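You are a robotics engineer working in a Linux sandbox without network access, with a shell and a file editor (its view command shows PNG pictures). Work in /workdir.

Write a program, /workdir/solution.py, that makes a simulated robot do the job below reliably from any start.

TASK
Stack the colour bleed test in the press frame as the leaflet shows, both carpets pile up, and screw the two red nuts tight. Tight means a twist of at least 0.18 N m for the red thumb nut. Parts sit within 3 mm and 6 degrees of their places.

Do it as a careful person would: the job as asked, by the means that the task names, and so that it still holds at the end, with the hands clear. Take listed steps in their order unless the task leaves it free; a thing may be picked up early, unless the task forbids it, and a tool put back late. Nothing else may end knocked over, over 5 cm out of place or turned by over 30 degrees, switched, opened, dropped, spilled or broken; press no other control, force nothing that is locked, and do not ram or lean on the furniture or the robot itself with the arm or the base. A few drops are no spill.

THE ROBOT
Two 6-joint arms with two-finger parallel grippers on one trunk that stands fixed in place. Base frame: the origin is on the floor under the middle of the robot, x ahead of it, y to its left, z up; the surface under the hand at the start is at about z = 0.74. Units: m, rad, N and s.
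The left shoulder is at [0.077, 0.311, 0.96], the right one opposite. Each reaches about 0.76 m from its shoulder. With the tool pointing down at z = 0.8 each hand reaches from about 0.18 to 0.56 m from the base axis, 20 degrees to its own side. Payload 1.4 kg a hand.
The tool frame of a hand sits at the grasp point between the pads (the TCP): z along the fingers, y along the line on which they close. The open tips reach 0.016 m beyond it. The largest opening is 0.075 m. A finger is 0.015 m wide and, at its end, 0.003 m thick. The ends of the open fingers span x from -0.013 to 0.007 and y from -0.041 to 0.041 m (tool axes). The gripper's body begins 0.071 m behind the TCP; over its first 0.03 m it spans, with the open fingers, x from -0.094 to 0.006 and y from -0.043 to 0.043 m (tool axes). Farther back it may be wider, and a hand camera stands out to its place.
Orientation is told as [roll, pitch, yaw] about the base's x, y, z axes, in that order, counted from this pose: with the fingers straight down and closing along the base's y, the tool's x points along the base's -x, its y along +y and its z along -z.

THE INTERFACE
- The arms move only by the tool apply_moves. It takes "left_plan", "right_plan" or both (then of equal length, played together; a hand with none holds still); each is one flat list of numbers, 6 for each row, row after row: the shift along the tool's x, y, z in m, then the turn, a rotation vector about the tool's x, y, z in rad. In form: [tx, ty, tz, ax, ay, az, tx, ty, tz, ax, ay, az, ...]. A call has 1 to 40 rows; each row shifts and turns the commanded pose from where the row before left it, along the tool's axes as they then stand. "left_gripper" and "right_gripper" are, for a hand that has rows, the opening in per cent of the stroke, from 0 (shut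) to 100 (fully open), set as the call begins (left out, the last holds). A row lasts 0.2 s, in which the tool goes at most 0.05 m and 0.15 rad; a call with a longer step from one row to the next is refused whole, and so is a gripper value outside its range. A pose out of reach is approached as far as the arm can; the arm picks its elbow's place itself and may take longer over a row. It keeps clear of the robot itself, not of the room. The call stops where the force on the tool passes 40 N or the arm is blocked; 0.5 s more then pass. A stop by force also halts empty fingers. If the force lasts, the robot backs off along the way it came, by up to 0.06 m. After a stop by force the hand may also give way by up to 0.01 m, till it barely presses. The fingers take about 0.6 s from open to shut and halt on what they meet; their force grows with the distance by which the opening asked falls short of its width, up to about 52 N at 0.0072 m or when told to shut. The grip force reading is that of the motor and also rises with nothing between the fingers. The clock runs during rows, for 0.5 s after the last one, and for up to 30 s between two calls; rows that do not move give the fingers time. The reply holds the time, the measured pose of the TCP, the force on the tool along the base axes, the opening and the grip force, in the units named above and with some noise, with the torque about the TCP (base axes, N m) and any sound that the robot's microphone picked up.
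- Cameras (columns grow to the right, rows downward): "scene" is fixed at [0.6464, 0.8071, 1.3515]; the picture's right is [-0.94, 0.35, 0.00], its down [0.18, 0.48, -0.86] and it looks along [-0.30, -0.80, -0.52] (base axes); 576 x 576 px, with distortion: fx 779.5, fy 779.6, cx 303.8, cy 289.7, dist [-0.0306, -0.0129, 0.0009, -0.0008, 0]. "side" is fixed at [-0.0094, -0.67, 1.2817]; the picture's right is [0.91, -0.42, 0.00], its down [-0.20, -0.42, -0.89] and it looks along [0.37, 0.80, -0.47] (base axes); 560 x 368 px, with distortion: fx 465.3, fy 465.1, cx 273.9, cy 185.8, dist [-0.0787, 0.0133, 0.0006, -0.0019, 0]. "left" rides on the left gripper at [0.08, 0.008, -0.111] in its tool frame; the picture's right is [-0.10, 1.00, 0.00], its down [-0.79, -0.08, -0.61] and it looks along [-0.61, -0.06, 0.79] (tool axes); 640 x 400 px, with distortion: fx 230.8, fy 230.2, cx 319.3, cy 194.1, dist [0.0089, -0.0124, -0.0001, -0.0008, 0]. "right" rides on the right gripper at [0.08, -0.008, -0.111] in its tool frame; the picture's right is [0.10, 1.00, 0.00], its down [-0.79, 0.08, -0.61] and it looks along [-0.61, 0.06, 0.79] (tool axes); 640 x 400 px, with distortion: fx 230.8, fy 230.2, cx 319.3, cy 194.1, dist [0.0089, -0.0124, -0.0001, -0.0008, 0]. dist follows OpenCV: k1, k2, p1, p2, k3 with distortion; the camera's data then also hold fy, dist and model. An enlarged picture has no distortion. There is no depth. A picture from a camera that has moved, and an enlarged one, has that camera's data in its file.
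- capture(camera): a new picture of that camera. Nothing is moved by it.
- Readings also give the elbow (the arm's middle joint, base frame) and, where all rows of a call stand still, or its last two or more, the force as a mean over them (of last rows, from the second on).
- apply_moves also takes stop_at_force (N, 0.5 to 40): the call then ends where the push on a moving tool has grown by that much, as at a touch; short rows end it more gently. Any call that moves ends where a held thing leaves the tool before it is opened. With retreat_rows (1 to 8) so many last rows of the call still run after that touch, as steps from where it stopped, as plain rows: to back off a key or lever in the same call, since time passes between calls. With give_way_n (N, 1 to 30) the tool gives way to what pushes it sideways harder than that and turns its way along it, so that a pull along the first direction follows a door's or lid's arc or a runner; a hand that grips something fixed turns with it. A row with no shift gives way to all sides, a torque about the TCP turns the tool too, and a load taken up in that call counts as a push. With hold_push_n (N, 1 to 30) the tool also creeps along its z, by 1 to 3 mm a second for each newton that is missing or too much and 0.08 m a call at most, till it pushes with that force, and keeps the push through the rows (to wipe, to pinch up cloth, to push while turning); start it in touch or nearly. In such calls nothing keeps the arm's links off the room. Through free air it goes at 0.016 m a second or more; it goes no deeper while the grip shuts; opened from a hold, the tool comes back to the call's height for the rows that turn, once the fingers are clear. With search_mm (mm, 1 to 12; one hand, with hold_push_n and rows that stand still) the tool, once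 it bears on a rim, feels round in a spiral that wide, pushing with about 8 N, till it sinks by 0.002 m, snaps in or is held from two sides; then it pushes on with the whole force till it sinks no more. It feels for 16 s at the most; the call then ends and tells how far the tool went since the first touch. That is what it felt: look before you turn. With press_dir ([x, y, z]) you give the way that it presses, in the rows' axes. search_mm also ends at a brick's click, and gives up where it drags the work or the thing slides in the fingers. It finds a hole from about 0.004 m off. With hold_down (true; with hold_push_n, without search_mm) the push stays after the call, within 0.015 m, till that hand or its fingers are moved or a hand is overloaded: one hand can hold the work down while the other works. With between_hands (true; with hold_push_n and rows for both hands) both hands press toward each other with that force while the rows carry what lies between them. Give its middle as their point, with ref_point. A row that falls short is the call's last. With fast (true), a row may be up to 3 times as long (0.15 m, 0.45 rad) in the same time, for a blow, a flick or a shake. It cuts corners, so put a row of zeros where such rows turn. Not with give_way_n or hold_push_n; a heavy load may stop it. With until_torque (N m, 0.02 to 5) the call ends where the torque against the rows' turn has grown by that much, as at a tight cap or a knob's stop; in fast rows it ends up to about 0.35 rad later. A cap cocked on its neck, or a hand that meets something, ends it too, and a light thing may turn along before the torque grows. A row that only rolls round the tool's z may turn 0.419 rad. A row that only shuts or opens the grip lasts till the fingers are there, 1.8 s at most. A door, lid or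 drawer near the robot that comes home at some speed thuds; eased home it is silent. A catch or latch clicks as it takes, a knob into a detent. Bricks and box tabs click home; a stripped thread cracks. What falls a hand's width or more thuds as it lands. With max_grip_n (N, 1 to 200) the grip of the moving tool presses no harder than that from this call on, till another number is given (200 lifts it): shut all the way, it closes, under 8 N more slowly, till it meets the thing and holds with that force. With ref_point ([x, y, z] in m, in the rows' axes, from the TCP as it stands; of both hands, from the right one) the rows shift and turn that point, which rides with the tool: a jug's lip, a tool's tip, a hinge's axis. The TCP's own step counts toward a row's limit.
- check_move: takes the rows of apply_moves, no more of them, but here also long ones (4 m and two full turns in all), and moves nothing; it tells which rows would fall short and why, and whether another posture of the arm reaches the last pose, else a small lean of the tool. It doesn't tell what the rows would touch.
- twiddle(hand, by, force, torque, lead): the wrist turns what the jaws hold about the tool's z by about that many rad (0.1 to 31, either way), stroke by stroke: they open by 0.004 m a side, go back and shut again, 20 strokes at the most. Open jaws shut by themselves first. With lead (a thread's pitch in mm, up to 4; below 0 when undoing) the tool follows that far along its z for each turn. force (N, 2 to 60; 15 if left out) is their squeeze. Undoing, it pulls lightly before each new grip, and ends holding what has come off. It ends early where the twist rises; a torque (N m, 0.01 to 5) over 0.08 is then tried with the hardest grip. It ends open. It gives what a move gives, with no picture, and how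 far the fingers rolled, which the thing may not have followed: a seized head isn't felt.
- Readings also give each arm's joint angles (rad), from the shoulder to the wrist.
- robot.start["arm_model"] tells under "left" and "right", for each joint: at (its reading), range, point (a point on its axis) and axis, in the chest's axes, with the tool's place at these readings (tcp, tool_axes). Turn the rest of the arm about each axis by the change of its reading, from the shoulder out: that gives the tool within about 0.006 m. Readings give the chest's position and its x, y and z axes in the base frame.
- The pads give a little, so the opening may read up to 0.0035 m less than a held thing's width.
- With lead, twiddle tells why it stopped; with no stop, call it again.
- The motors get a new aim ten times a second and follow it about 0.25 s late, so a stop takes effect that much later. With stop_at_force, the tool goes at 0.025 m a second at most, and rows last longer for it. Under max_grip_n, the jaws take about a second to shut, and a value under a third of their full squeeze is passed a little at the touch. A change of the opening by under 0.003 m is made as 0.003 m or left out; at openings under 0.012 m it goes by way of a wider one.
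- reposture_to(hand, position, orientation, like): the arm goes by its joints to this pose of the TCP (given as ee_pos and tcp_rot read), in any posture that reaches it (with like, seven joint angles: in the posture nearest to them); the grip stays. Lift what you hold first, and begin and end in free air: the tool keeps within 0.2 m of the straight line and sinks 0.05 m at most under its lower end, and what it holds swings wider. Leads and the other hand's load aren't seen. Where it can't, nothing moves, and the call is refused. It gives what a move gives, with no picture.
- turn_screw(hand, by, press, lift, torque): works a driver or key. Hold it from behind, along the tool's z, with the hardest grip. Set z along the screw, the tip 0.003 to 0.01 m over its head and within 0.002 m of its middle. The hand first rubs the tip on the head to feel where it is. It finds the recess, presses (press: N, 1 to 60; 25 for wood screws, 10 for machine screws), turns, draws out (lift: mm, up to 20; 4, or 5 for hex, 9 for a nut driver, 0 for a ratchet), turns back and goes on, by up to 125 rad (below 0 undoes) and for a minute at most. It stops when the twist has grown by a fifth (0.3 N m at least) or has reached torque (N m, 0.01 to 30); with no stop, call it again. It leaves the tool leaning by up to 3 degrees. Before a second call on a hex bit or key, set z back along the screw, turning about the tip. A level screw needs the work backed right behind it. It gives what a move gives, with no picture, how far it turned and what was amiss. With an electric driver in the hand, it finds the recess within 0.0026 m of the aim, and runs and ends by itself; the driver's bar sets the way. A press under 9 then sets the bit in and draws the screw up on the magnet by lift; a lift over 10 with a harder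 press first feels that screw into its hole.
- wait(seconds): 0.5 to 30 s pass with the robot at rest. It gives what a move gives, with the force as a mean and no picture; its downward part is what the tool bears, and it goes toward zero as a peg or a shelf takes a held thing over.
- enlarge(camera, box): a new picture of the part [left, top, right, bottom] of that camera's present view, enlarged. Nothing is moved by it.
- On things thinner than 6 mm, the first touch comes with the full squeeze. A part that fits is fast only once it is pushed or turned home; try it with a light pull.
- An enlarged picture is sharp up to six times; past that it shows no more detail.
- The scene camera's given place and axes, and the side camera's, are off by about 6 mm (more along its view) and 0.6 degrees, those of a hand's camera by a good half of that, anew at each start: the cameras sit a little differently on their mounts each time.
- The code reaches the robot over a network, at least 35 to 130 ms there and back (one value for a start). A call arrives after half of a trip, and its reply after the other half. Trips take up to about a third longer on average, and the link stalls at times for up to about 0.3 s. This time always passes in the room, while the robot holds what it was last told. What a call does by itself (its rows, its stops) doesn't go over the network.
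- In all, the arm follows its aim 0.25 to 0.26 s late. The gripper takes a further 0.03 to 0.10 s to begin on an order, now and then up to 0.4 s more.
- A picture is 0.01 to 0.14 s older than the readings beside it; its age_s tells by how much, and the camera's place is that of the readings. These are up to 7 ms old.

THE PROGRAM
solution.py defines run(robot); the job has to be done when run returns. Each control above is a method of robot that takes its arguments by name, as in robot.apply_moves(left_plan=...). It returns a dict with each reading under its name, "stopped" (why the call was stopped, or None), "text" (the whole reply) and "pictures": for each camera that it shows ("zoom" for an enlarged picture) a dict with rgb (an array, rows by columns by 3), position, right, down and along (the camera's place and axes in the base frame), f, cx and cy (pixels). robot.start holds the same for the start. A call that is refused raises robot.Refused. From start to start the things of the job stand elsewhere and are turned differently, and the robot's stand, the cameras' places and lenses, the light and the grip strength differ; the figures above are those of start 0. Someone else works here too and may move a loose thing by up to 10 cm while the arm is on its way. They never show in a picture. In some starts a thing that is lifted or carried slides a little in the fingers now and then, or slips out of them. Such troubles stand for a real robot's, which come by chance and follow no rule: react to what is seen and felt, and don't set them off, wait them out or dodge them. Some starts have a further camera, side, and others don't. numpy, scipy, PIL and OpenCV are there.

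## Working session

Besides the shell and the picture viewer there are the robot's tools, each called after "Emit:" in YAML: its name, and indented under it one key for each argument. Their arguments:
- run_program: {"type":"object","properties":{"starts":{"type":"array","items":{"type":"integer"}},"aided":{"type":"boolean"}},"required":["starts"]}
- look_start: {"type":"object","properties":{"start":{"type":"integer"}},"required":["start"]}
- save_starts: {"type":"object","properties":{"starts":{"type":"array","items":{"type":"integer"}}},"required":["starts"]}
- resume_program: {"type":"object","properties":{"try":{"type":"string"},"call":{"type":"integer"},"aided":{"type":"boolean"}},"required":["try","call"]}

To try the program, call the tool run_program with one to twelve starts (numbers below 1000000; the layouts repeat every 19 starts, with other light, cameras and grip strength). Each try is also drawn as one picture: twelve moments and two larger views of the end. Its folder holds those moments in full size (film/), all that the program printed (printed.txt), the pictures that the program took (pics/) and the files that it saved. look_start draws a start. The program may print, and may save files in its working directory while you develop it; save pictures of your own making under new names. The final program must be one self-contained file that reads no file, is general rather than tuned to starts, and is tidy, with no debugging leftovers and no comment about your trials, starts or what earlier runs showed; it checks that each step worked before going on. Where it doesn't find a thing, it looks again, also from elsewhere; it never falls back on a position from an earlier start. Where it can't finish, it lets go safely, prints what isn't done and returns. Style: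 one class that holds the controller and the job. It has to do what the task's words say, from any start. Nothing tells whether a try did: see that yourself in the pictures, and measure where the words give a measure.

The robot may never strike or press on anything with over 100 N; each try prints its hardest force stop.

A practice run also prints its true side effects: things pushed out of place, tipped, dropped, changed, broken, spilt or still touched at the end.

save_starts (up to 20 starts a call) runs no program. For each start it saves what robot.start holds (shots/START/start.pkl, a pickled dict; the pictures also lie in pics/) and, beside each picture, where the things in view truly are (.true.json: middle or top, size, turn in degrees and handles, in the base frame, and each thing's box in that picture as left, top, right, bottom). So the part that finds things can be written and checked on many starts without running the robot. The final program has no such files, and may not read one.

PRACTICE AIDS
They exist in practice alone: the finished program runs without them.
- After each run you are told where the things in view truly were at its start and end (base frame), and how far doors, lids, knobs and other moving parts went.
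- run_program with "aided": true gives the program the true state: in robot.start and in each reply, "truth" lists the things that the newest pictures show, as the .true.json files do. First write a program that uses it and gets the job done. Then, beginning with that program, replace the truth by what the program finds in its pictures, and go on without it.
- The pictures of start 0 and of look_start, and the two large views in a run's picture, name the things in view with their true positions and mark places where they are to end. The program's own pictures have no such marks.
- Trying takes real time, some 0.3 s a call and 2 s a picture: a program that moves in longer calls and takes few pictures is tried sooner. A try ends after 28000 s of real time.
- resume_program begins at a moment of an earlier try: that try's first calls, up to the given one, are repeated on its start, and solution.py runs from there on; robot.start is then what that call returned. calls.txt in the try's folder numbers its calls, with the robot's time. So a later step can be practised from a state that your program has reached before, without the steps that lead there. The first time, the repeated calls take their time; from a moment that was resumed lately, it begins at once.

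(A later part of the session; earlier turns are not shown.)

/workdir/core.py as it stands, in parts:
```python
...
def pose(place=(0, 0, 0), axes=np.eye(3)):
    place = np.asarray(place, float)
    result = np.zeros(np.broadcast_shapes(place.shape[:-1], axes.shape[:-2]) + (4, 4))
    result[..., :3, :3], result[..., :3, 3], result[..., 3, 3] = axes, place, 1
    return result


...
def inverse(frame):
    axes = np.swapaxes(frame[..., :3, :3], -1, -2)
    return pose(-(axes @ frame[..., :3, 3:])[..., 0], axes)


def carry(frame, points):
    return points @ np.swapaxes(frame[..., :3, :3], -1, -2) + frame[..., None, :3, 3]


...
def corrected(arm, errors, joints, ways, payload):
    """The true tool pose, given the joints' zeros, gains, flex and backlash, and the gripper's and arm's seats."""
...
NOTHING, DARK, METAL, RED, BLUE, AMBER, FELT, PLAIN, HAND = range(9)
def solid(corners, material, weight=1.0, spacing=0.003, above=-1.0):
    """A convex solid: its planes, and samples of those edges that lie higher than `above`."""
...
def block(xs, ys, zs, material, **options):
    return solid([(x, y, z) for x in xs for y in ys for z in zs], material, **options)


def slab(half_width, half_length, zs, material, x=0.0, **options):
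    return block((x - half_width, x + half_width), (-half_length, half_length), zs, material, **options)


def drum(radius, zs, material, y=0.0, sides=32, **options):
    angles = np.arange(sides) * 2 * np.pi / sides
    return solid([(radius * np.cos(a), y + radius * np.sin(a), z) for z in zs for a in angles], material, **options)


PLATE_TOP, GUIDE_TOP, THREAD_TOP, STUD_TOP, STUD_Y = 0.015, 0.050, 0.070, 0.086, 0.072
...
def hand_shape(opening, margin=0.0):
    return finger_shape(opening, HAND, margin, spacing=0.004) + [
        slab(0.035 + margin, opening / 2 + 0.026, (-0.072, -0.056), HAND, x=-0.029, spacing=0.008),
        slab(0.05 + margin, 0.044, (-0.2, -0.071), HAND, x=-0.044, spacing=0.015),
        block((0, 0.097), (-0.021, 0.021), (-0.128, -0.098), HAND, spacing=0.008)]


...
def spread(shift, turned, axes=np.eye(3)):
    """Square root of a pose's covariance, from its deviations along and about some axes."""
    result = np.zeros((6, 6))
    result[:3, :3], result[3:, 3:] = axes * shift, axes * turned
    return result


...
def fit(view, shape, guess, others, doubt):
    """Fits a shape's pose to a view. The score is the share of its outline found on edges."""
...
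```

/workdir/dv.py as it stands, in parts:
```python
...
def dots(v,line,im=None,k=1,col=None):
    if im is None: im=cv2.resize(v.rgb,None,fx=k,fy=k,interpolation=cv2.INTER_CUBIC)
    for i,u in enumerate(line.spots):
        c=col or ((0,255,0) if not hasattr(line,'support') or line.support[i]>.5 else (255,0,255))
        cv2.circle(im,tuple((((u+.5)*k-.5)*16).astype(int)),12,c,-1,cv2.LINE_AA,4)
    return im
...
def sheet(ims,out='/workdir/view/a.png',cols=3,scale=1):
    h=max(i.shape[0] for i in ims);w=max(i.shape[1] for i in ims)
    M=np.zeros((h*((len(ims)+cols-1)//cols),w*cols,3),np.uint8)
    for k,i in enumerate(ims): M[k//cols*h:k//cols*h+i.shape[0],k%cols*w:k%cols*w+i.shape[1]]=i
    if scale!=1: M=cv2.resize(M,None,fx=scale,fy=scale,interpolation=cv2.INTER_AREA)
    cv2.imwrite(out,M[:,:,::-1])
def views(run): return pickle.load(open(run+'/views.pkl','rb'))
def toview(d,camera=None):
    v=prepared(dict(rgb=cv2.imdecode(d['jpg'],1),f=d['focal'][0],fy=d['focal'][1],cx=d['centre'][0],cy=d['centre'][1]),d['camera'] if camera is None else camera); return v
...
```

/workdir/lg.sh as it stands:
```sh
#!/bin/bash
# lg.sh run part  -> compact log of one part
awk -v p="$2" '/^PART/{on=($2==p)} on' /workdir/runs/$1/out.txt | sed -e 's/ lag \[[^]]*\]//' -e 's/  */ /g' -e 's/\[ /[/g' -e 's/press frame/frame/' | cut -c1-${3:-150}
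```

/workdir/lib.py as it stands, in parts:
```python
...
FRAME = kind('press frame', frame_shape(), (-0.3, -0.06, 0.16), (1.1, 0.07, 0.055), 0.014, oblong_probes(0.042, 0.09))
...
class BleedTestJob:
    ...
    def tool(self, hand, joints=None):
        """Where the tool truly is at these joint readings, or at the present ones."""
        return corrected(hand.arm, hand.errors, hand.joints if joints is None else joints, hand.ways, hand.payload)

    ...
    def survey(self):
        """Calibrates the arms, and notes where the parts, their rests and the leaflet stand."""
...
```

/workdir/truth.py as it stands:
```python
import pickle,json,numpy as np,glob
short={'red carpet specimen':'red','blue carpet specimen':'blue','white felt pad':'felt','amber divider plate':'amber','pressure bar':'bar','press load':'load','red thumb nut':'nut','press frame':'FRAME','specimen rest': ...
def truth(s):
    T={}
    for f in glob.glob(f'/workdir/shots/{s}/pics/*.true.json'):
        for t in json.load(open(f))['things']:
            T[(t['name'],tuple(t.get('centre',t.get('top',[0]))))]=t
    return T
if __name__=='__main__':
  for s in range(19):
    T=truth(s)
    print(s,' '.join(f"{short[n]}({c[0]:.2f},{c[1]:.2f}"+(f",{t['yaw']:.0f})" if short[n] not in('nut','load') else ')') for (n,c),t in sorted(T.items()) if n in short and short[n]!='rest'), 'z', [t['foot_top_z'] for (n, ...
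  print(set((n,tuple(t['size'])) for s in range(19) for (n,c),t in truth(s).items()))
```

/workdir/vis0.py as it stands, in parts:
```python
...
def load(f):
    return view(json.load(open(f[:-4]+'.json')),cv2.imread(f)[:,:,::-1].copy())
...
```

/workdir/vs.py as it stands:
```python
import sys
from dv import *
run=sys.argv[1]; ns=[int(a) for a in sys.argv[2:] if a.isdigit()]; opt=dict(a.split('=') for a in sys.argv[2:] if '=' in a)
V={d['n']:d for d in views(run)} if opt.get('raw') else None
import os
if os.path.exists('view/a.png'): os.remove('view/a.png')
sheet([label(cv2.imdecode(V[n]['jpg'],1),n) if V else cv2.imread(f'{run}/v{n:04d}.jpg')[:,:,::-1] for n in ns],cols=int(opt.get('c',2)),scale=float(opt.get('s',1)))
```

```bash
cd /workdir; python - <<'E'
from dv import *
V=views('runs/023_start1')
print(len(V))
d=[d for d in V if 'grip' in d][3]
print(d.keys())
for t in d['truth']: print(t)
E
./lg.sh 023_start1 4 170
```

```text
78
dict_keys(['n', 'hand', 'joints', 'ways', 'payload', 'opening', 'camera', 'tool', 'focal', 'centre', 'full', 'truth', 'tag', 'jpg', 'drift', 'grip', 'frame', 'grip2'])
{'name': 'red carpet specimen', 'centre': [0.484, -0.024, 0.76], 'size': [0.1, 0.044, 0.01], 'yaw': -90.0, 'tilt': 0, 'foot_top_z': [0.755, 0.765]}
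{'name': 'white felt pad', 'centre': [0.497, 0.216, 0.782], 'size': [0.1, 0.044, 0.006], 'yaw': -82.0, 'tilt': 1, 'foot_top_z': [0.778, 0.785]}
{'name': 'amber divider plate', 'centre': [0.578, -0.184, 0.755], 'size': [0.1, 0.044, 0.006], 'yaw': -89.0, 'tilt': 0, 'foot_top_z': [0.752, 0.758]}
{'name': 'blue carpet specimen', 'centre': [0.503, -0.188, 0.757], 'size': [0.1, 0.044, 0.01], 'yaw': -85.0, 'tilt': 0, 'foot_top_z': [0.752, 0.762]}
{'name': 'white felt pad', 'centre': [0.576, 0.223, 0.755], 'size': [0.1, 0.044, 0.006], 'yaw': -87.0, 'tilt': 0, 'foot_top_z': [0.752, 0.758]}
{'name': 'pressure bar', 'centre': [0.31, 0.036, 0.754], 'size': [0.176, 0.044, 0.028], 'yaw': -77.0, 'tilt': 0, 'foot_top_z': [0.74, 0.768]}
{'name': 'press load', 'centre': [0.557, -0.33, 0.771], 'size': [0.05, 0.05, 0.062], 'yaw': -49.0, 'tilt': 0, 'foot_top_z': [0.74, 0.802]}
{'name': 'red thumb nut', 'centre': [0.333, -0.285, 0.75], 'size': [0.028, 0.028, 0.02], 'yaw': -125.0, 'tilt': 0, 'foot_top_z': [0.74, 0.76]}
{'name': 'red thumb nut', 'centre': [0.38, -0.185, 0.75], 'size': [0.028, 0.028, 0.02], 'yaw': -163.0, 'tilt': 0, 'foot_top_z': [0.74, 0.76]}
{'name': 'specimen rest', 'centre': [0.501, 0.216, 0.746], 'size': [0.078, 0.206, 0.012], 'yaw': -85.0, 'tilt': 0, 'foot_top_z': [0.74, 0.752]}
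{'name': 'blue tube plug', 'centre': [0.406, 0.403, 0.747], 'size': [0.015, 0.015, 0.048], 'yaw': 1.0, 'tilt': 90, 'foot_top_z': [0.739, 0.756]}
{'name': 'press frame', 'centre': [0.485, -0.025, 0.783], 'size': [0.18, 0.084, 0.086], 'yaw': -90.0, 'tilt': 0, 'foot_top_z': [0.74, 0.826]}
{'name': 'blue tube plug', 'centre': [0.326, 0.403, 0.747], 'size': [0.015, 0.015, 0.048], 'yaw': 1.0, 'tilt': 90, 'foot_top_z': [0.739, 0.756]}
{'name': 'leaflet', 'centre': [0.742, 0.05, 0.873], 'size': [0.42, 0.193, 0.265], 'yaw': -94.0, 'tilt': 0, 'foot_top_z': [0.74, 1.005]}
{'name': 'yellow tube plug', 'centre': [0.446, 0.583, 0.747], 'size': [0.015, 0.015, 0.048], 'yaw': 1.0, 'tilt': 90, 'foot_top_z': [0.739, 0.756]}
{'name': 'green tube plug', 'centre': [0.366, 0.583, 0.747], 'size': [0.015, 0.015, 0.048], 'yaw': 1.0, 'tilt': 90, 'foot_top_z': [0.739, 0.756]}
PART 4 white felt 240 321.6
 PICK left cost 1.4 yaw -88 tilt 19 shift [0. 0.0045 0.0174]
 fit 244 white felt 0.85 144 [-1.3 -1.1 -0.3 0.7 0.1 21.7]
 step 245 err [1.4 0.6 1.4 -1.9 -0.2 1.1] F [6.0, 0.4, -0.3]
 fit 247 white felt 0.84 144 [-0.2 -0.3 -0.1 0.9 0.1 -0.1]
 step 248 err [0.5 1. -0.3 -2.9 1.3 1.3] F [1.3, -0.2, 0.2]
 step 249 err [-0.1 0.1 0.2 -3. 1.2 1.4] F [-0.5, -0.1, 0.8]
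 step 250 err [-0. -0.8 -0.4 0.9 6.2 -3.3] F [-8.0, 0.3, 1.3]
 squeeze 251 0.0394 10.0
 fit 254 ? 0.81 89 [0.3 -0.5 0.9 0.5 -0. -0.4]
 fit 254 ? 0.84 88 [0.4 0. 1.3 6.6 -0.3 -1. ]
 TRUTH lifted white felt true [89. 248. 43.] -87.0 0 mine-true [2.1 -3.2 2.6] yaw -87.3 tilt 0.6
 fit 257 frame 0.77 273 [0.8 -1.1 2.2 -6.5 -5. 2.2]
 fit 257 ? 0.69 88 [-0.3 -0.1 -0. 0.1 -0.2 0.2]
 fit 257 ? 0.79 90 [-0. 3.9 1.1 -16.6 -0.4 1.7]
 TRUTH white felt true [-1. 7. 75.] -90.0 1 mine-true [-0.3 3.5 -1.6] yaw -89.3 tilt 0.8
 step 258 err [3.2 -1.3 7. -18.8 -7.6 -2. ] F [-2.7, 1.9, -0.2]
 step 259 err [0. 0.5 -0.6 0.5 1.1 -4.5] F [1.1, 0.6, 1.1]
 fit 261 frame 0.78 251 [-0.5 -0.2 -1.1 3.9 0.6 -0.4]
 fit 261 ? 0.64 90 [0.1 0.1 0. -0. -0.2 -0.1]
 fit 261 ? 0.81 90 [-0. 0. -0. -0.8 -0.4 -0.1]
 TRUTH white felt true [-1. -2. 65.] -91.0 1 mine-true [0.2 3.6 -1.2] yaw -90.2 tilt 0.2
 step 262 err [-0.4 0.6 -1.3 4.4 4. 1.5] F [-1.9, 1.5, -0.8]
 step 263 err [1. -1.2 1.1 1.8 1.2 1.8] F [4.6, -3.4, 0.6]
 step 264 err [0.5 -1. -0.7 2.2 1.1 2.9] F [-2.4, 3.6, 0.4]
 step 265 err [0.6 -1.9 2.8 -2.7 -4.9 -4.2] F [6.8, -3.8, 1.6]
 step 266 err [0.8 -1.2 4.5 -3.8 -7.7 -2.4] F [2.6, -0.7, 3.0]
 before release [0.9 -1.3 2.5 -3.8 -7.7 -2.4]
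 squeeze 268 0.0583 0.0
 fit 272 frame 0.74 306 [1. 0.7 -0.2 3.8 2.1 0.1]
 fit 272 white felt 0.88 144 [-0.3 -3.3 2.6 -27.4 -5.3 -2.5]
 TRUTH END white felt true [0. -4. 52.] -90.0 3 mine-true [0. 4. -2.5] yaw -90.0 tilt 0.0
 REGROUP 272 Trouble('the white felt does not lie right')
 squeeze 275 0.0724 0.1
 fit 281 white felt 0.89 139 [0.3 -4. -2.1 -10.1 -0.3 -10.2]
 TRUTH FOUND white felt true [0. -4. 52.] -90.0 3 mine-true [-0.1 -3.3 -1. ] yaw -90.7 tilt 0.3
 PICK right cost 1.5 yaw 89 tilt 9 shift [-0. -0.0018 0.017 ]
 fit 284 white felt 0.78 144 [-1.7 1.8 -0.8 -0.2 0. 3.5]
 step 285 err [-0.4 -1.1 -1.5 0.8 3.4 -2.6] F [0.4, 0.5, 1.4]
 fit 287 white felt 0.68 140 [-0.4 -0.3 -0.5 -0.3 -0. -4.4]
 step 288 err [0.4 -0.4 1.7 2.5 -0.2 3.2] F [-3.0, -2.7, 0.1]
 step 289 err [0.4 -0.2 -0.1 2.1 1.7 3.1] F [-7.0, -4.3, 0.6]
 step 290 err [1. 0.6 1. 1.1 -3.9 -3.2] F [-1.1, -0.1, 0.9]
 squeeze 291 0.0431 13.0
 fit 295 ? 0.79 99 [-0.1 1. 0.7 -0.2 0.7 -3.4]
 fit 295 ? 0.81 98 [-0.1 0.8 1. -4.3 0.6 -3.1]
 TRUTH lifted white felt true [-2. -5. 79.] -91.0 3 mine-true [-2.2 -0.9 -2.2] yaw -90.8 tilt 1.0
 fit 298 frame 0.83 262 [-1.8 1.2 -0.7 11.8 4.8 -1.5]
 fit 298 ? 0.82 95 [0.1 -0. 0. -0. 0.4 -2.2]
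 fit 298 ? 0.74 89 [-0.1 1.1 5.7 141.3 -0.4 4.6]
 TRUTH white felt true [2. -1. 82.] -90.0 2 mine-true [0.2 -1.8 -1.1] yaw -90.3 tilt 1.0
 step 299 err [-0. -0.7 -1.2 -7.8 3.7 -3.1] F [6.7, 4.6, 0.7]
 step 300 err [-1. 0.8 -0.3 3. 6.4 2.9] F [-5.4, -4.1, 0.3]
 fit 303 frame 0.82 246 [0.1 0.3 0.2 2.5 -0. -0.9]
 fit 303 ? 0.81 93 [0.1 -0.4 0.4 0.5 -0.3 0.5]
 fit 303 ? 0.85 93 [0.1 -0.1 0.3 14.4 0.3 -1.6]
 TRUTH white felt true [-1. 2. 64.] -90.0 0 mine-true [-0.2 -1.9 -0.9] yaw -89.7 tilt 0.3
 step 304 err [-0.9 0.4 2.1 4.1 -0. 4.9] F [-0.5, -0.1, 0.4]
 step 305 err [-0.6 0.2 3.2 3.5 1.1 2.9] F [-3.8, -2.8, 0.7]
 step 306 err [-0.1 0.7 5.6 4.6 -0.7 4.7] F [3.4, 3.5, 1.6]
 step 307 err [0.1 0.8 5.2 4.9 -2.4 -0.7] F [0.4, 0.1, 2.8]
 WIGGLE 308 0.003 [1.1 0.1 -0.5 0.7 -4.8 -9.7]
 WIGGLE 309 0.005 [-0.3 1. -0.1 -1.2 -3.5 3.7]
 REGROUP 309 Trouble('the white felt does not go down into its place')
 fit 314 frame 0.82 253 [0.4 -0.6 0.4 0.9 -0.3 -0.8]
 fit 314 ? 0.72 96 [-0.4 -1.5 -1.2 0.1 0.6 -4.5]
 fit 314 ? 0.85 94 [-0. 0.6 -1.2 151.3 2.2 -4.9]
 TRUTH white felt true [-2. 2. 71.] -90.0 8 mine-true [-0.4 -2.1 -1.1] yaw -90.1 tilt 8.3
 step 315 err [1.9 -2.5 6.6 10.2 -1.6 -2.8] F [-8.0, -6.2, -1.3]
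 step 316 err [1.1 0.3 1.8 -2.4 -1.5 -0.3] F [-5.9, -4.1, -0.9]
 fit 318 frame 0.79 237 [0.2 0.3 -0.6 -3.3 1.1 0.3]
 fit 318 ? 0.87 93 [0.1 0. -0.1 0.1 -0.1 -2.3]
 fit 318 ? 0.87 94 [0. 0.3 -0.4 6.3 0. -2.3]
 TRUTH white felt true [1. 1. 66.] -90.0 0 mine-true [-0.3 -1.2 -0.8] yaw -90.1 tilt 0.2
 step 319 err [0.5 -0.2 1.1 -2. -2.9 -1.8] F [-4.6, -4.1, -0.2]
 step 320 err [0.5 0.3 2.8 -0.1 -1.5 -2.5] F [2.1, 0.9, 2.2]
 step 321 err [0.5 0.2 1.9 -0.4 -2.5 -3.3] F [3.5, 1.9, 3.0]
 step 322 err [0.3 0. 4.9 1.5 -4.5 -3.3] F [3.5, 1.8, 5.1]
 WIGGLE 323 0.003 [-0.2 -0.4 -0. 0.4 -1.7 1.7]
 WIGGLE 324 0.005 [1.1 0.5 0.7 1.2 -3.4 1.9]
 REGROUP 324 Trouble('the white felt does not go down into its place')
 step 328 err [-0.5 2.1 3. 3.7 -0.9 6.9] F [0.2, 0.5, 0.6]
 step 329 err [0.5 1.7 4.2 3.9 -3.5 1. ] F [-7.0, -4.1, -1.3]
 step 330 err [2.2 2.9 6.9 12.7 -12.3 0.5] F [2.2, 2.7, 2.6]
 step 331 err [2.1 1.9 8. 13.1 -14.9 -2.3] F [-7.0, -5.6, 4.1]
 before release [1. -4.4 6. -5.2 -21.1 -13.1]
 squeeze 333 0.0583 0.0
 PICK right cost 1.4 yaw 89 tilt 10 shift [-0. -0.0018 0.017 ]
 fit 338 white felt 0.60 144 [-1.3 0.5 -0.5 0.1 -0. 13.1]
 REGROUP 338 Trouble('the white felt is not where it was')
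 squeeze 342 0.075 0.0
 fit 346 white felt 0.88 139 [1.5 0.8 4. 124.8 9.3 28.1]
 TRUTH FOUND white felt true [1. -1. 56.] -90.0 9 mine-true [1.5 -2.9 1.5] yaw -89.1 tilt 6.7
 PICK right cost 1.4 yaw 91 tilt 17 shift [-0. -0.0018 0.017 ]
 fit 349 white felt 0.79 141 [-2.1 0.5 -0.5 0.4 -0.1 -9. ]
 step 350 err [0.8 -1.2 1.5 -1.8 4.1 5.7] F [2.1, 1.3, 0.3]
 fit 352 white felt 0.74 139 [-0.3 0.1 -0.5 0.6 -0.1 -0.8]
 step 353 err [0.1 -1.1 -0.6 1.9 2.5 -3.3] F [-0.4, -0.7, -0.2]
 step 354 err [1.6 0.8 4. 6. -8.1 0.3] F [0.9, 1.3, 0.1]
 step 355 err [-0.3 0.7 1.5 0.6 -2.1 -5.4] F [-4.3, -2.9, 0.6]
 squeeze 356 0.0431 12.7
 fit 359 ? 0.73 99 [0.5 -0. 0.6 0.3 0.8 -0.9]
 fit 359 ? 0.85 102 [-0.1 0.3 -1.4 47.7 3. -11.2]
 TRUTH lifted white felt true [-2. -2. 80.] -90.0 8 mine-true [-1. -1.6 -0.8] yaw -89.9 tilt 9.1
 fit 362 frame 0.81 254 [-0.6 -0.2 0.2 1.2 -0.3 0.1]
 fit 362 ? 0.83 96 [0.1 -0.1 -0. -0. 0.3 -2.9]
 fit 362 ? 0.83 96 [0.1 -0.1 0.1 -0.6 0.3 -2.7]
 TRUTH white felt true [2. 0. 80.] -90.0 1 mine-true [-0.5 -1.8 -1.7] yaw -90.2 tilt 0.2
 step 363 err [1.9 0.3 4.5 1.4 -1.2 -4.1] F [-3.1, -1.5, -0.3]
 step 364 err [-0. -0.6 -3.7 -5.6 0.7 -1.6] F [-7.7, -4.7, -0.7]
 fit 366 frame 0.80 245 [-0.1 -0.1 -0.3 -0.5 0.3 0.9]
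 fit 366 ? 0.66 86 [-1.7 0.3 0.1 0. -0. -2.9]
 fit 366 ? 0.83 84 [-1.7 -0.4 1.3 57.5 1.1 -4.8]
 TRUTH white felt true [0. 1. 61.] -90.0 3 mine-true [-1.9 -2.4 -0.2] yaw -90.4 tilt 3.0
 step 367 err [0.2 -1. 3.4 3.7 2. 2. ] F [-8.4, -5.8, 0.6]
 step 368 err [1. -0.8 4.2 1.7 -2.8 1.8] F [6.7, 5.1, 2.3]
 step 369 err [0. 0.2 2.9 1.4 -1.9 2.9] F [1.9, 0.4, 2.4]
 step 370 err [-0. 0.1 4.7 1.3 -2.7 0.6] F [-2.6, -3.9, 4.0]
 WIGGLE 371 0.003 [-0.2 -0.1 0.3 -3. -7.5 -9.1]
 WIGGLE 372 0.005 [-0.3 -0. -0.1 -5.2 -0. 3.3]
 REGROUP 372 Trouble('the white felt does not go down into its place')
 fit 378 frame 0.83 240 [0.1 0.2 -0.1 -6.6 0.3 -0.3]
 fit 378 ? 0.70 86 [-0.1 -0.9 -0.9 0.2 -0.2 -1.6]
 fit 378 ? 0.82 83 [-0.2 0.5 1.5 117.4 2.8 -2.4]
 TRUTH white felt true [0. 4. 80.] -89.0 10 mine-true [-2.2 -2.5 1.4] yaw -89.8 tilt 7.3
 step 379 err [4.3 -1.8 6.1 33.6 -38.7 -4. ] F [-1.7, -2.6, 0.8]
 step 380 err [4.6 0.2 -1.9 27.4 -34. -3.9] F [-4.5, -4.5, 4.5]
 fit 382 frame 0.85 216 [2.3 2.9 0.2 -1.7 4.9 1.8]
 fit 382 ? 0.56 83 [-0.1 0.1 -0.1 -0. 0. 1.1]
 fit 382 ? 0.80 84 [0.2 1.8 -2.3 87.8 1.3 6.3]
 TRUTH white felt true [4. 0. 58.] -89.0 8 mine-true [-1.7 -0.9 -0. ] yaw -90.1 tilt 7.0
 step 383 err [-8.5 -6.3 -4.4 37.1 -39.7 10.7] F [6.3, 4.3, -0.2]
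 step 384 err [-9.7 -5.1 -0.5 36.1 -42.3 16.2] F [7.5, 5.4, 2.5]
 step 385 err [-10.9 -5.5 2.1 34.9 -40.4 17.4] F [7.3, 6.4, 2.1]
 step 386 err [-10.7 -7.7 4.1 27.2 -44.3 17.1] F [-1.5, -0.7, 3.6]
 !! 387 apply_moves None ['right hand out of reach, approached as far as the arm can: row 1 (row 1: joint 4 at its end (1 is at the shoulder); short by 0.003 m and 0.0 ra
 WIGGLE 387 0.003 [0.1 0.1 0.2 0.2 -0.3 0.2]
 !! 388 apply_moves None ['right hand out of reach, approached as far as the arm can: row 13 (row 13: joint 4 at its end (1 is at the shoulder); short by 0.004 m and 0.01
 WIGGLE 388 0.005 [0.2 -0.2 -0.1 -2.1 1.4 6.7]
 REGROUP 388 Trouble('the white felt does not go down into its place')
 !! 391 apply_moves None ['right hand out of reach, approached as far as the arm can: row 1 (row 1: joint 4 at its end (1 is at the shoulder); short by 0.008 m and 0.035 
 REGROUP 391 Trouble('the right hand was stopped on its way')
 !! 394 apply_moves None ['right hand out of reach, approached as far as the arm can: row 1 (row 1: joint 4 at its end (1 is at the shoulder); short by 0.007 m and 0.017 
 REGROUP 394 Trouble('the right hand was stopped on its way')
 REGROUP 396 None
 !! 400 apply_moves None ['right hand out of reach, approached as far as the arm can: row 2 (row 2: joint 4 at its end (1 is at the shoulder); short by 0.015 m and 0.035 
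 step 401 err [-6.6 -1.4 -8. -5.2 15.8 -4.2] F [7.6, 8.7, -0.4]
 step 402 err [-6.2 -1.5 -0. -6. 15.2 -4.1] F [-2.7, 0.9, -0.5]
 step 403 err [-5.5 -1.1 4.7 -4.5 15.9 -6.2] F [-3.4, 0.9, 0.4]
 step 404 err [-4.9 -0.8 6. -4.4 16.9 -4.3] F [1.3, 6.7, 2.3]
 before release [-7.2 -6.9 9.9 121.5 13.9 -2. ]
 squeeze 406 0.0581 0.1
 !! 407 apply_moves None ['right hand out of reach, approached as far as the arm can: row 2 (row 2: joint 4 at its end (1 is at the shoulder); short by 0.008 m and 0.017 
real 530 cpu 33 sim 540.7 calls 408
```

```bash
cd /workdir; python vs.py runs/023_start1 247 261 303 318 raw=1
```

```text
(no output)
```

View /workdir/view/a.png

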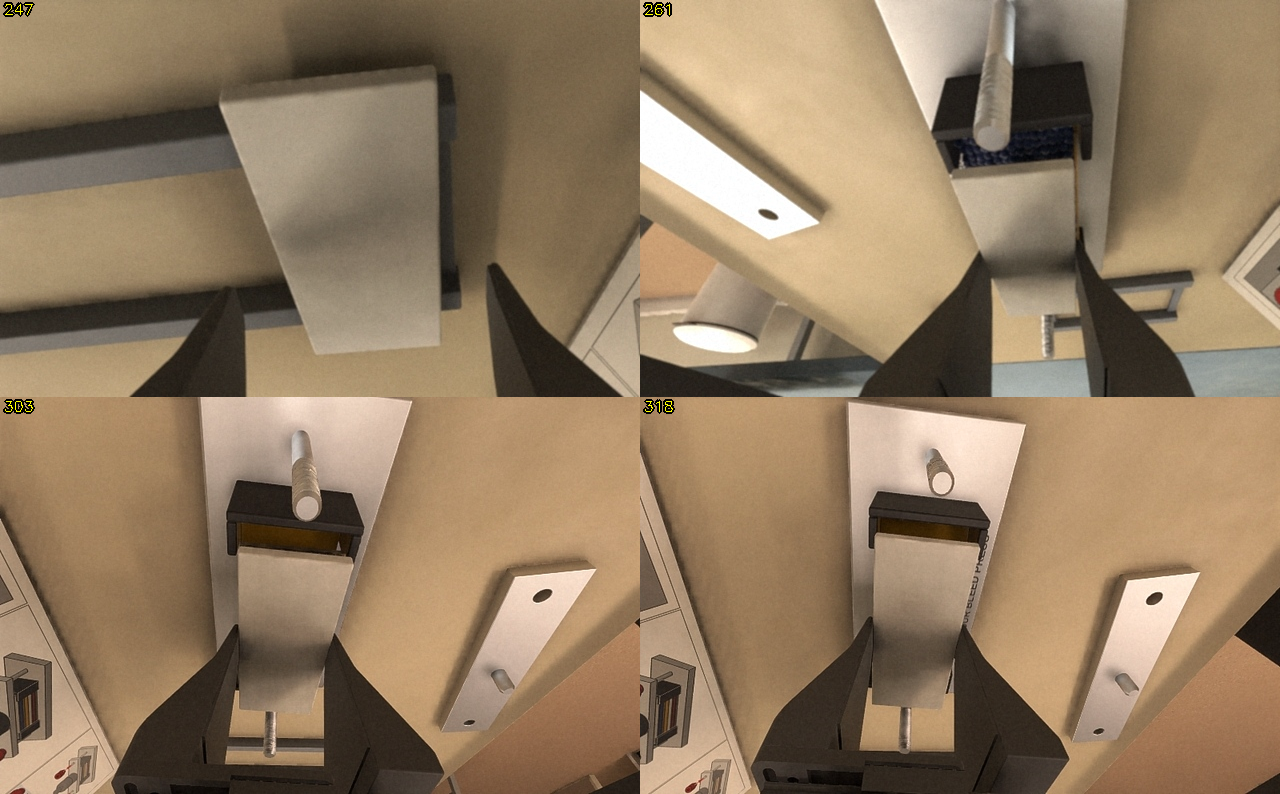

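```bash
cd /workdir; cat > cal.py <<'E'
# joint fit of shape dimensions over many labelled views
from dv import *
from scipy.spatial import cKDTree
import re
RUNS=sorted(glob.glob('runs/023_*'))
KEY={'red carpet specimen':'red','blue carpet specimen':'blue','white felt pad':'felt','amber divider plate':'amber','pressure bar':'bar','press load':'load','red thumb nut':'nut'}
def dshape(fn,p):
    s=fn(p); E=np.vstack([q.edges[:,:3] for q in s]); D=[]
    for k in p:
        E2=np.vstack([q.edges[:,:3] for q in fn({**p,k:p[k]+2e-6})]); d=(E2[cKDTree(E2).query(E)[1]]-E)/2e-6; d[np.linalg.norm(d,axis=1)>3]=0; D.append(d)
    return s,cKDTree(E),np.stack(D,-1)
def rows(f,tree,D):
    L=f.line; loc=carry(inverse(f.pose),L.points); i=tree.query(loc)[1]
    return np.einsum('ni,nik->nk',L.jacobian[:,:3]@f.pose[:3,:3],D[i]),L.jacobian,L.aims,L.weights*L.support,loc
def frame_fn(p):
    shape=[slab(p['pw'],p['pl'],(0,p['pz']),METAL,spacing=0.005,above=p['pz']-1e-4)]
    for end in (1,-1):
        shape.append(block((-p['ox'],p['ox']),(end*p['iy'],end*p['oy']),(p['fz'],GUIDE_TOP),DARK))
        for side in (1,-1):
            shape.append(block((side*p['ix'],side*p['ox']),(end*p['wy'],end*p['oy']),(p['fz'],GUIDE_TOP),DARK))
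        shape.append(drum(p['sr'],(p['fz'],p['sz']),METAL,end*STUD_Y,sides=20,weight=0.7))
    return shape
if __name__=='__main__':
    p=dict(pw=.0412,pl=.0891,pz=.014,fz=.014,ox=.0268,ix=.0233,iy=.0513,oy=.0548,wy=.0374,sr=.004,sz=.085)
    data=[]
    for run in RUNS:
        st=pickle.load(open(run+'/survey.pkl','rb'))
        for d in views(run):
            if d['tag']=='' and not d['full']:
                h=st['hands'][d['hand']=='right']; tool=corrected(h.arm,h.errors,d['joints'],d['ways'],0.); v=toview(d,tool@h.mount); bl=[(hand_shape(d['opening'],.0015),tool)]
                f=fit(v,FRAME.shape,st['frame'],bl,spread([.002]*3,[.005]*3))
                if f.score>.75 and len(f.line.spots)>250: data.append([v,bl,f.pose,run,d['n']])
    print(len(data)); lib.hunt=lambda v,s,p,o,d:p
    for it in range(3):
        s,tree,D=dshape(frame_fn,p); H=np.eye(len(p))*1e4; g=0; sc=[]
        for e in data:
            f=fit(e[0],s,e[2],e[1],spread([.003]*3,[.01]*3)); e[2]=f.pose; A,J,r,w,loc=rows(f,tree,D); sc.append(f.score)
            K=np.linalg.solve(J.T*w@J,J.T*w@np.c_[A,r]); R=np.c_[A,r]-J@K; H=H+R[:,:-1].T*w@R[:,:-1]; g=g+R[:,:-1].T*w@R[:,-1]
        dp=np.linalg.solve(H,g); p={k:v+x for (k,v),x in zip(p.items(),dp)}; print(np.mean(sc),{k:round(v*1e3,2) for k,v in p.items()})
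E
cat core.py job_*.py > lib.py; time python cal.py
```

```text
185
0.8351099069191453 {'pw': np.float64(41.28), 'pl': np.float64(89.09), 'pz': np.float64(14.05), 'fz': np.float64(14.81), 'ox': np.float64(26.7), 'ix': np.float64(23.22), 'iy': np.float64(51.14), 'oy': np.float64(54.74), 'wy': np.float64(37.36), 'sr': np.float64(3.89), 'sz': np.float64(84.43)}
0.8492265286485965 {'pw': np.float64(41.44), 'pl': np.float64(89.24), 'pz': np.float64(13.68), 'fz': np.float64(14.82), 'ox': np.float64(26.72), 'ix': np.float64(23.22), 'iy': np.float64(51.12), 'oy': np.float64(54.75), 'wy': np.float64(37.36), 'sr': np.float64(3.89), 'sz': np.float64(84.08)}
0.8529549893926098 {'pw': np.float64(41.49), 'pl': np.float64(89.3), 'pz': np.float64(13.56), 'fz': np.float64(14.83), 'ox': np.float64(26.72), 'ix': np.float64(23.23), 'iy': np.float64(51.12), 'oy': np.float64(54.76), 'wy': np.float64(37.37), 'sr': np.float64(3.9), 'sz': np.float64(83.91)}
real	0m38.991s
user	0m55.979s
sys	0m1.877s
```

```bash
cd /workdir; python - <<'E'
from dv import *
V=[d for d in views('runs/023_start3') if d['tag']=='' and not d['full']]
print([d['n'] for d in V])
sheet([cv2.imdecode(V[i]['jpg'],1) for i in (7,8,10,11)],cols=2,scale=1.2)
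E
```

```text
[8, 10, 14, 16, 19, 22, 25, 28, 31, 34, 54, 56, 60, 62, 66, 68, 71, 74, 78, 81, 84, 88]
```

View /workdir/view/a.png

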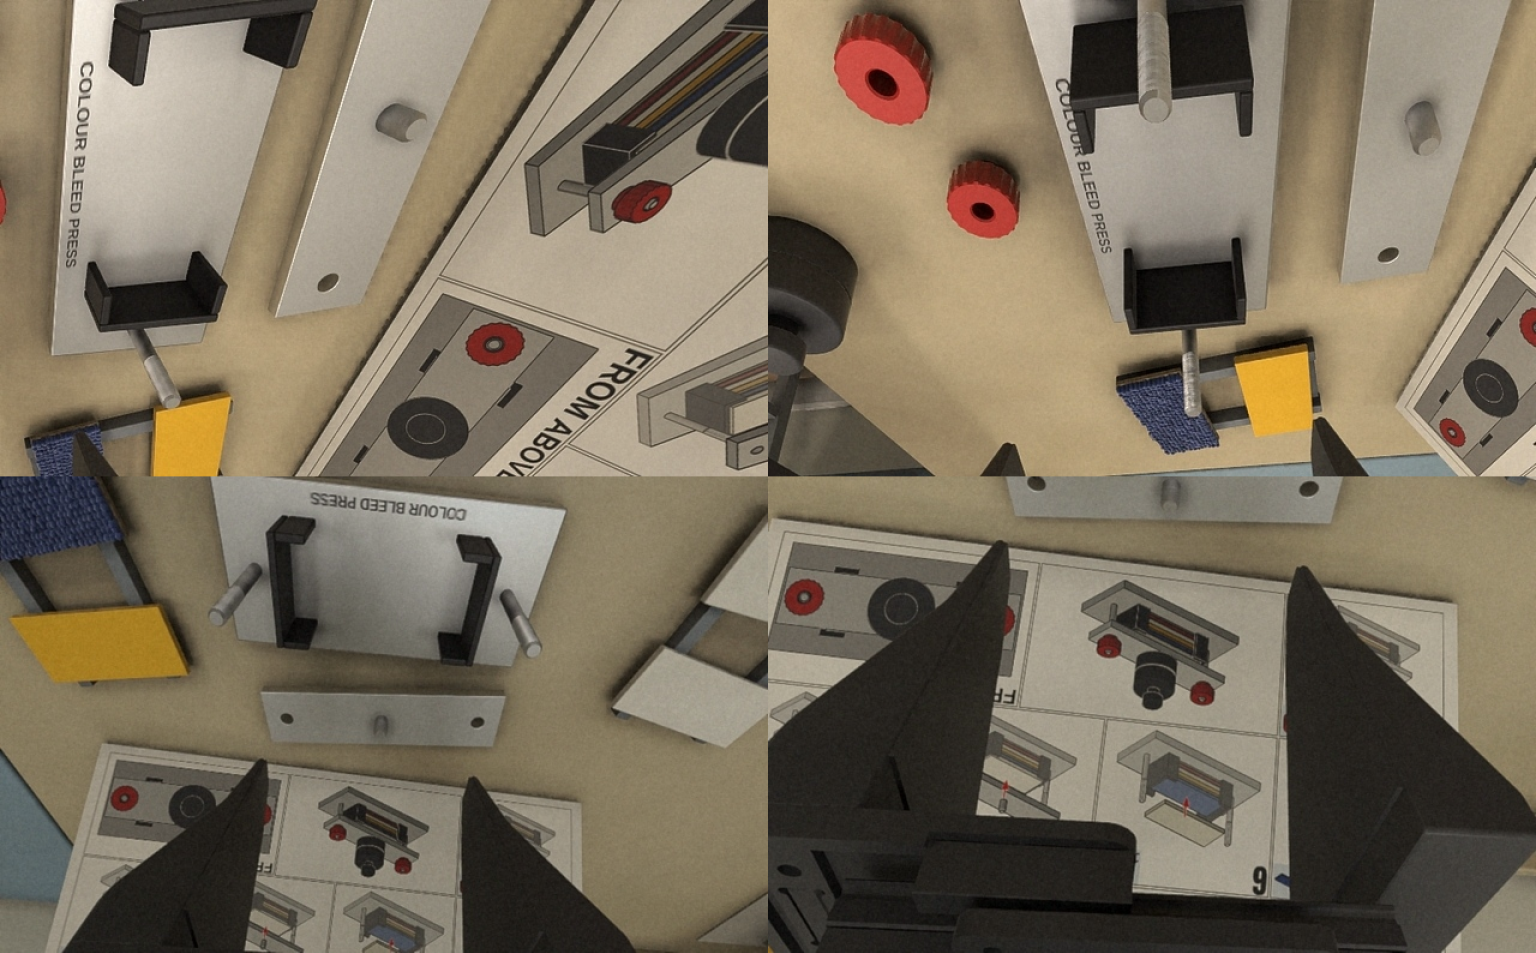

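```bash
cd /workdir; cat > cal2.py <<'E'
from cal import *
import os
def lathe(profile,material,y=0.0,sides=32,**o):
    a=np.arange(sides)*2*np.pi/sides
    return solid([(r*np.cos(t),y+r*np.sin(t),z) for r,z in profile for t in a],material,**o)
def frame_fn(p):
    shape=[slab(p['pw'],p['pl'],(0,p['pz']),METAL,spacing=0.005,above=p['pz']-1e-4)]
    for end in (1,-1):
        shape.append(block((-p['ox'],p['ox']),(end*p['iy'],end*p['oy']),(p['fz'],p['gz']),DARK))
        for side in (1,-1):
            shape.append(block((side*p['ix'],side*p['ox']),(end*p['wy'],end*p['oy']),(p['fz'],p['gz']),DARK))
        shape.append(lathe([(p['sr'],p['fz']),(p['sr'],p['sz']),(p['tr'],STUD_TOP)],METAL,end*STUD_Y,sides=20,weight=0.7))
    return shape
if __name__=='__main__':
    p=dict(pw=.0415,pl=.0893,pz=.0145,fz=.0155,gz=.051,ox=.0268,ix=.0233,iy=.0512,oy=.0548,wy=.0374,sr=.004,sz=.085,tr=.003)
    data=[]
    for run in RUNS:
        st=pickle.load(open(run+'/survey.pkl','rb'))
        for d in views(run):
            if d['tag']=='' and not d['full']:
                h=st['hands'][d['hand']=='right']; tool=corrected(h.arm,h.errors,d['joints'],d['ways'],0.); v=toview(d,tool@h.mount); bl=[(hand_shape(d['opening'],.0015),tool)]
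                f=fit(v,FRAME.shape,st['frame'],bl,spread([.002]*3,[.005]*3))
                if f.score>.75 and len(f.line.spots)>250: data.append([v,bl,f.pose,run,d['n']])
    print(len(data)); lib.hunt=lambda v,s,p,o,d:p
    for it in range(6):
        s,tree,D=dshape(frame_fn,p); H=np.eye(len(p))*1e4; g=0; sc=[]
        for e in data:
            f=fit(e[0],s,e[2],e[1],spread([.003]*3,[.01]*3)); e[2]=f.pose; A,J,r,w,loc=rows(f,tree,D); sc.append(f.score)
            K=np.linalg.solve(J.T*w@J,J.T*w@np.c_[A,r]); R=np.c_[A,r]-J@K; H=H+R[:,:-1].T*w@R[:,:-1]; g=g+R[:,:-1].T*w@R[:,-1]
        dp=np.linalg.solve(H,g); p={k:v+x for (k,v),x in zip(p.items(),dp)}; print('%.3f'%np.mean(sc),{k:round(float(v)*1e3,2) for k,v in p.items()})
    ims=[]
    for e in data[7::50]:
        f=fit(e[0],s,e[2],e[1],spread([.003]*3,[.01]*3)); ims.append(dots(e[0],f.line,k=1.2))
    sheet(ims[:4],cols=2)
E
time python cal2.py
```

```text
185
0.847 {'pw': 41.49, 'pl': 89.3, 'pz': 14.48, 'fz': 15.72, 'gz': 50.9, 'ox': 26.73, 'ix': 23.25, 'iy': 51.16, 'oy': 54.78, 'wy': 37.38, 'sr': 3.93, 'sz': 84.63, 'tr': 2.98}
0.857 {'pw': 41.49, 'pl': 89.32, 'pz': 14.49, 'fz': 15.76, 'gz': 50.9, 'ox': 26.72, 'ix': 23.25, 'iy': 51.17, 'oy': 54.78, 'wy': 37.38, 'sr': 3.9, 'sz': 84.53, 'tr': 2.98}
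0.858 {'pw': 41.49, 'pl': 89.33, 'pz': 14.49, 'fz': 15.76, 'gz': 50.9, 'ox': 26.72, 'ix': 23.25, 'iy': 51.17, 'oy': 54.78, 'wy': 37.38, 'sr': 3.89, 'sz': 84.46, 'tr': 2.99}
0.858 {'pw': 41.5, 'pl': 89.34, 'pz': 14.49, 'fz': 15.76, 'gz': 50.9, 'ox': 26.72, 'ix': 23.25, 'iy': 51.17, 'oy': 54.78, 'wy': 37.38, 'sr': 3.89, 'sz': 84.42, 'tr': 2.99}
0.858 {'pw': 41.5, 'pl': 89.34, 'pz': 14.49, 'fz': 15.76, 'gz': 50.9, 'ox': 26.72, 'ix': 23.25, 'iy': 51.17, 'oy': 54.78, 'wy': 37.38, 'sr': 3.88, 'sz': 84.4, 'tr': 2.99}
0.858 {'pw': 41.5, 'pl': 89.34, 'pz': 14.49, 'fz': 15.76, 'gz': 50.9, 'ox': 26.72, 'ix': 23.25, 'iy': 51.17, 'oy': 54.78, 'wy': 37.38, 'sr': 3.88, 'sz': 84.39, 'tr': 2.99}
real	1m10.893s
user	1m29.663s
sys	0m1.631s
```

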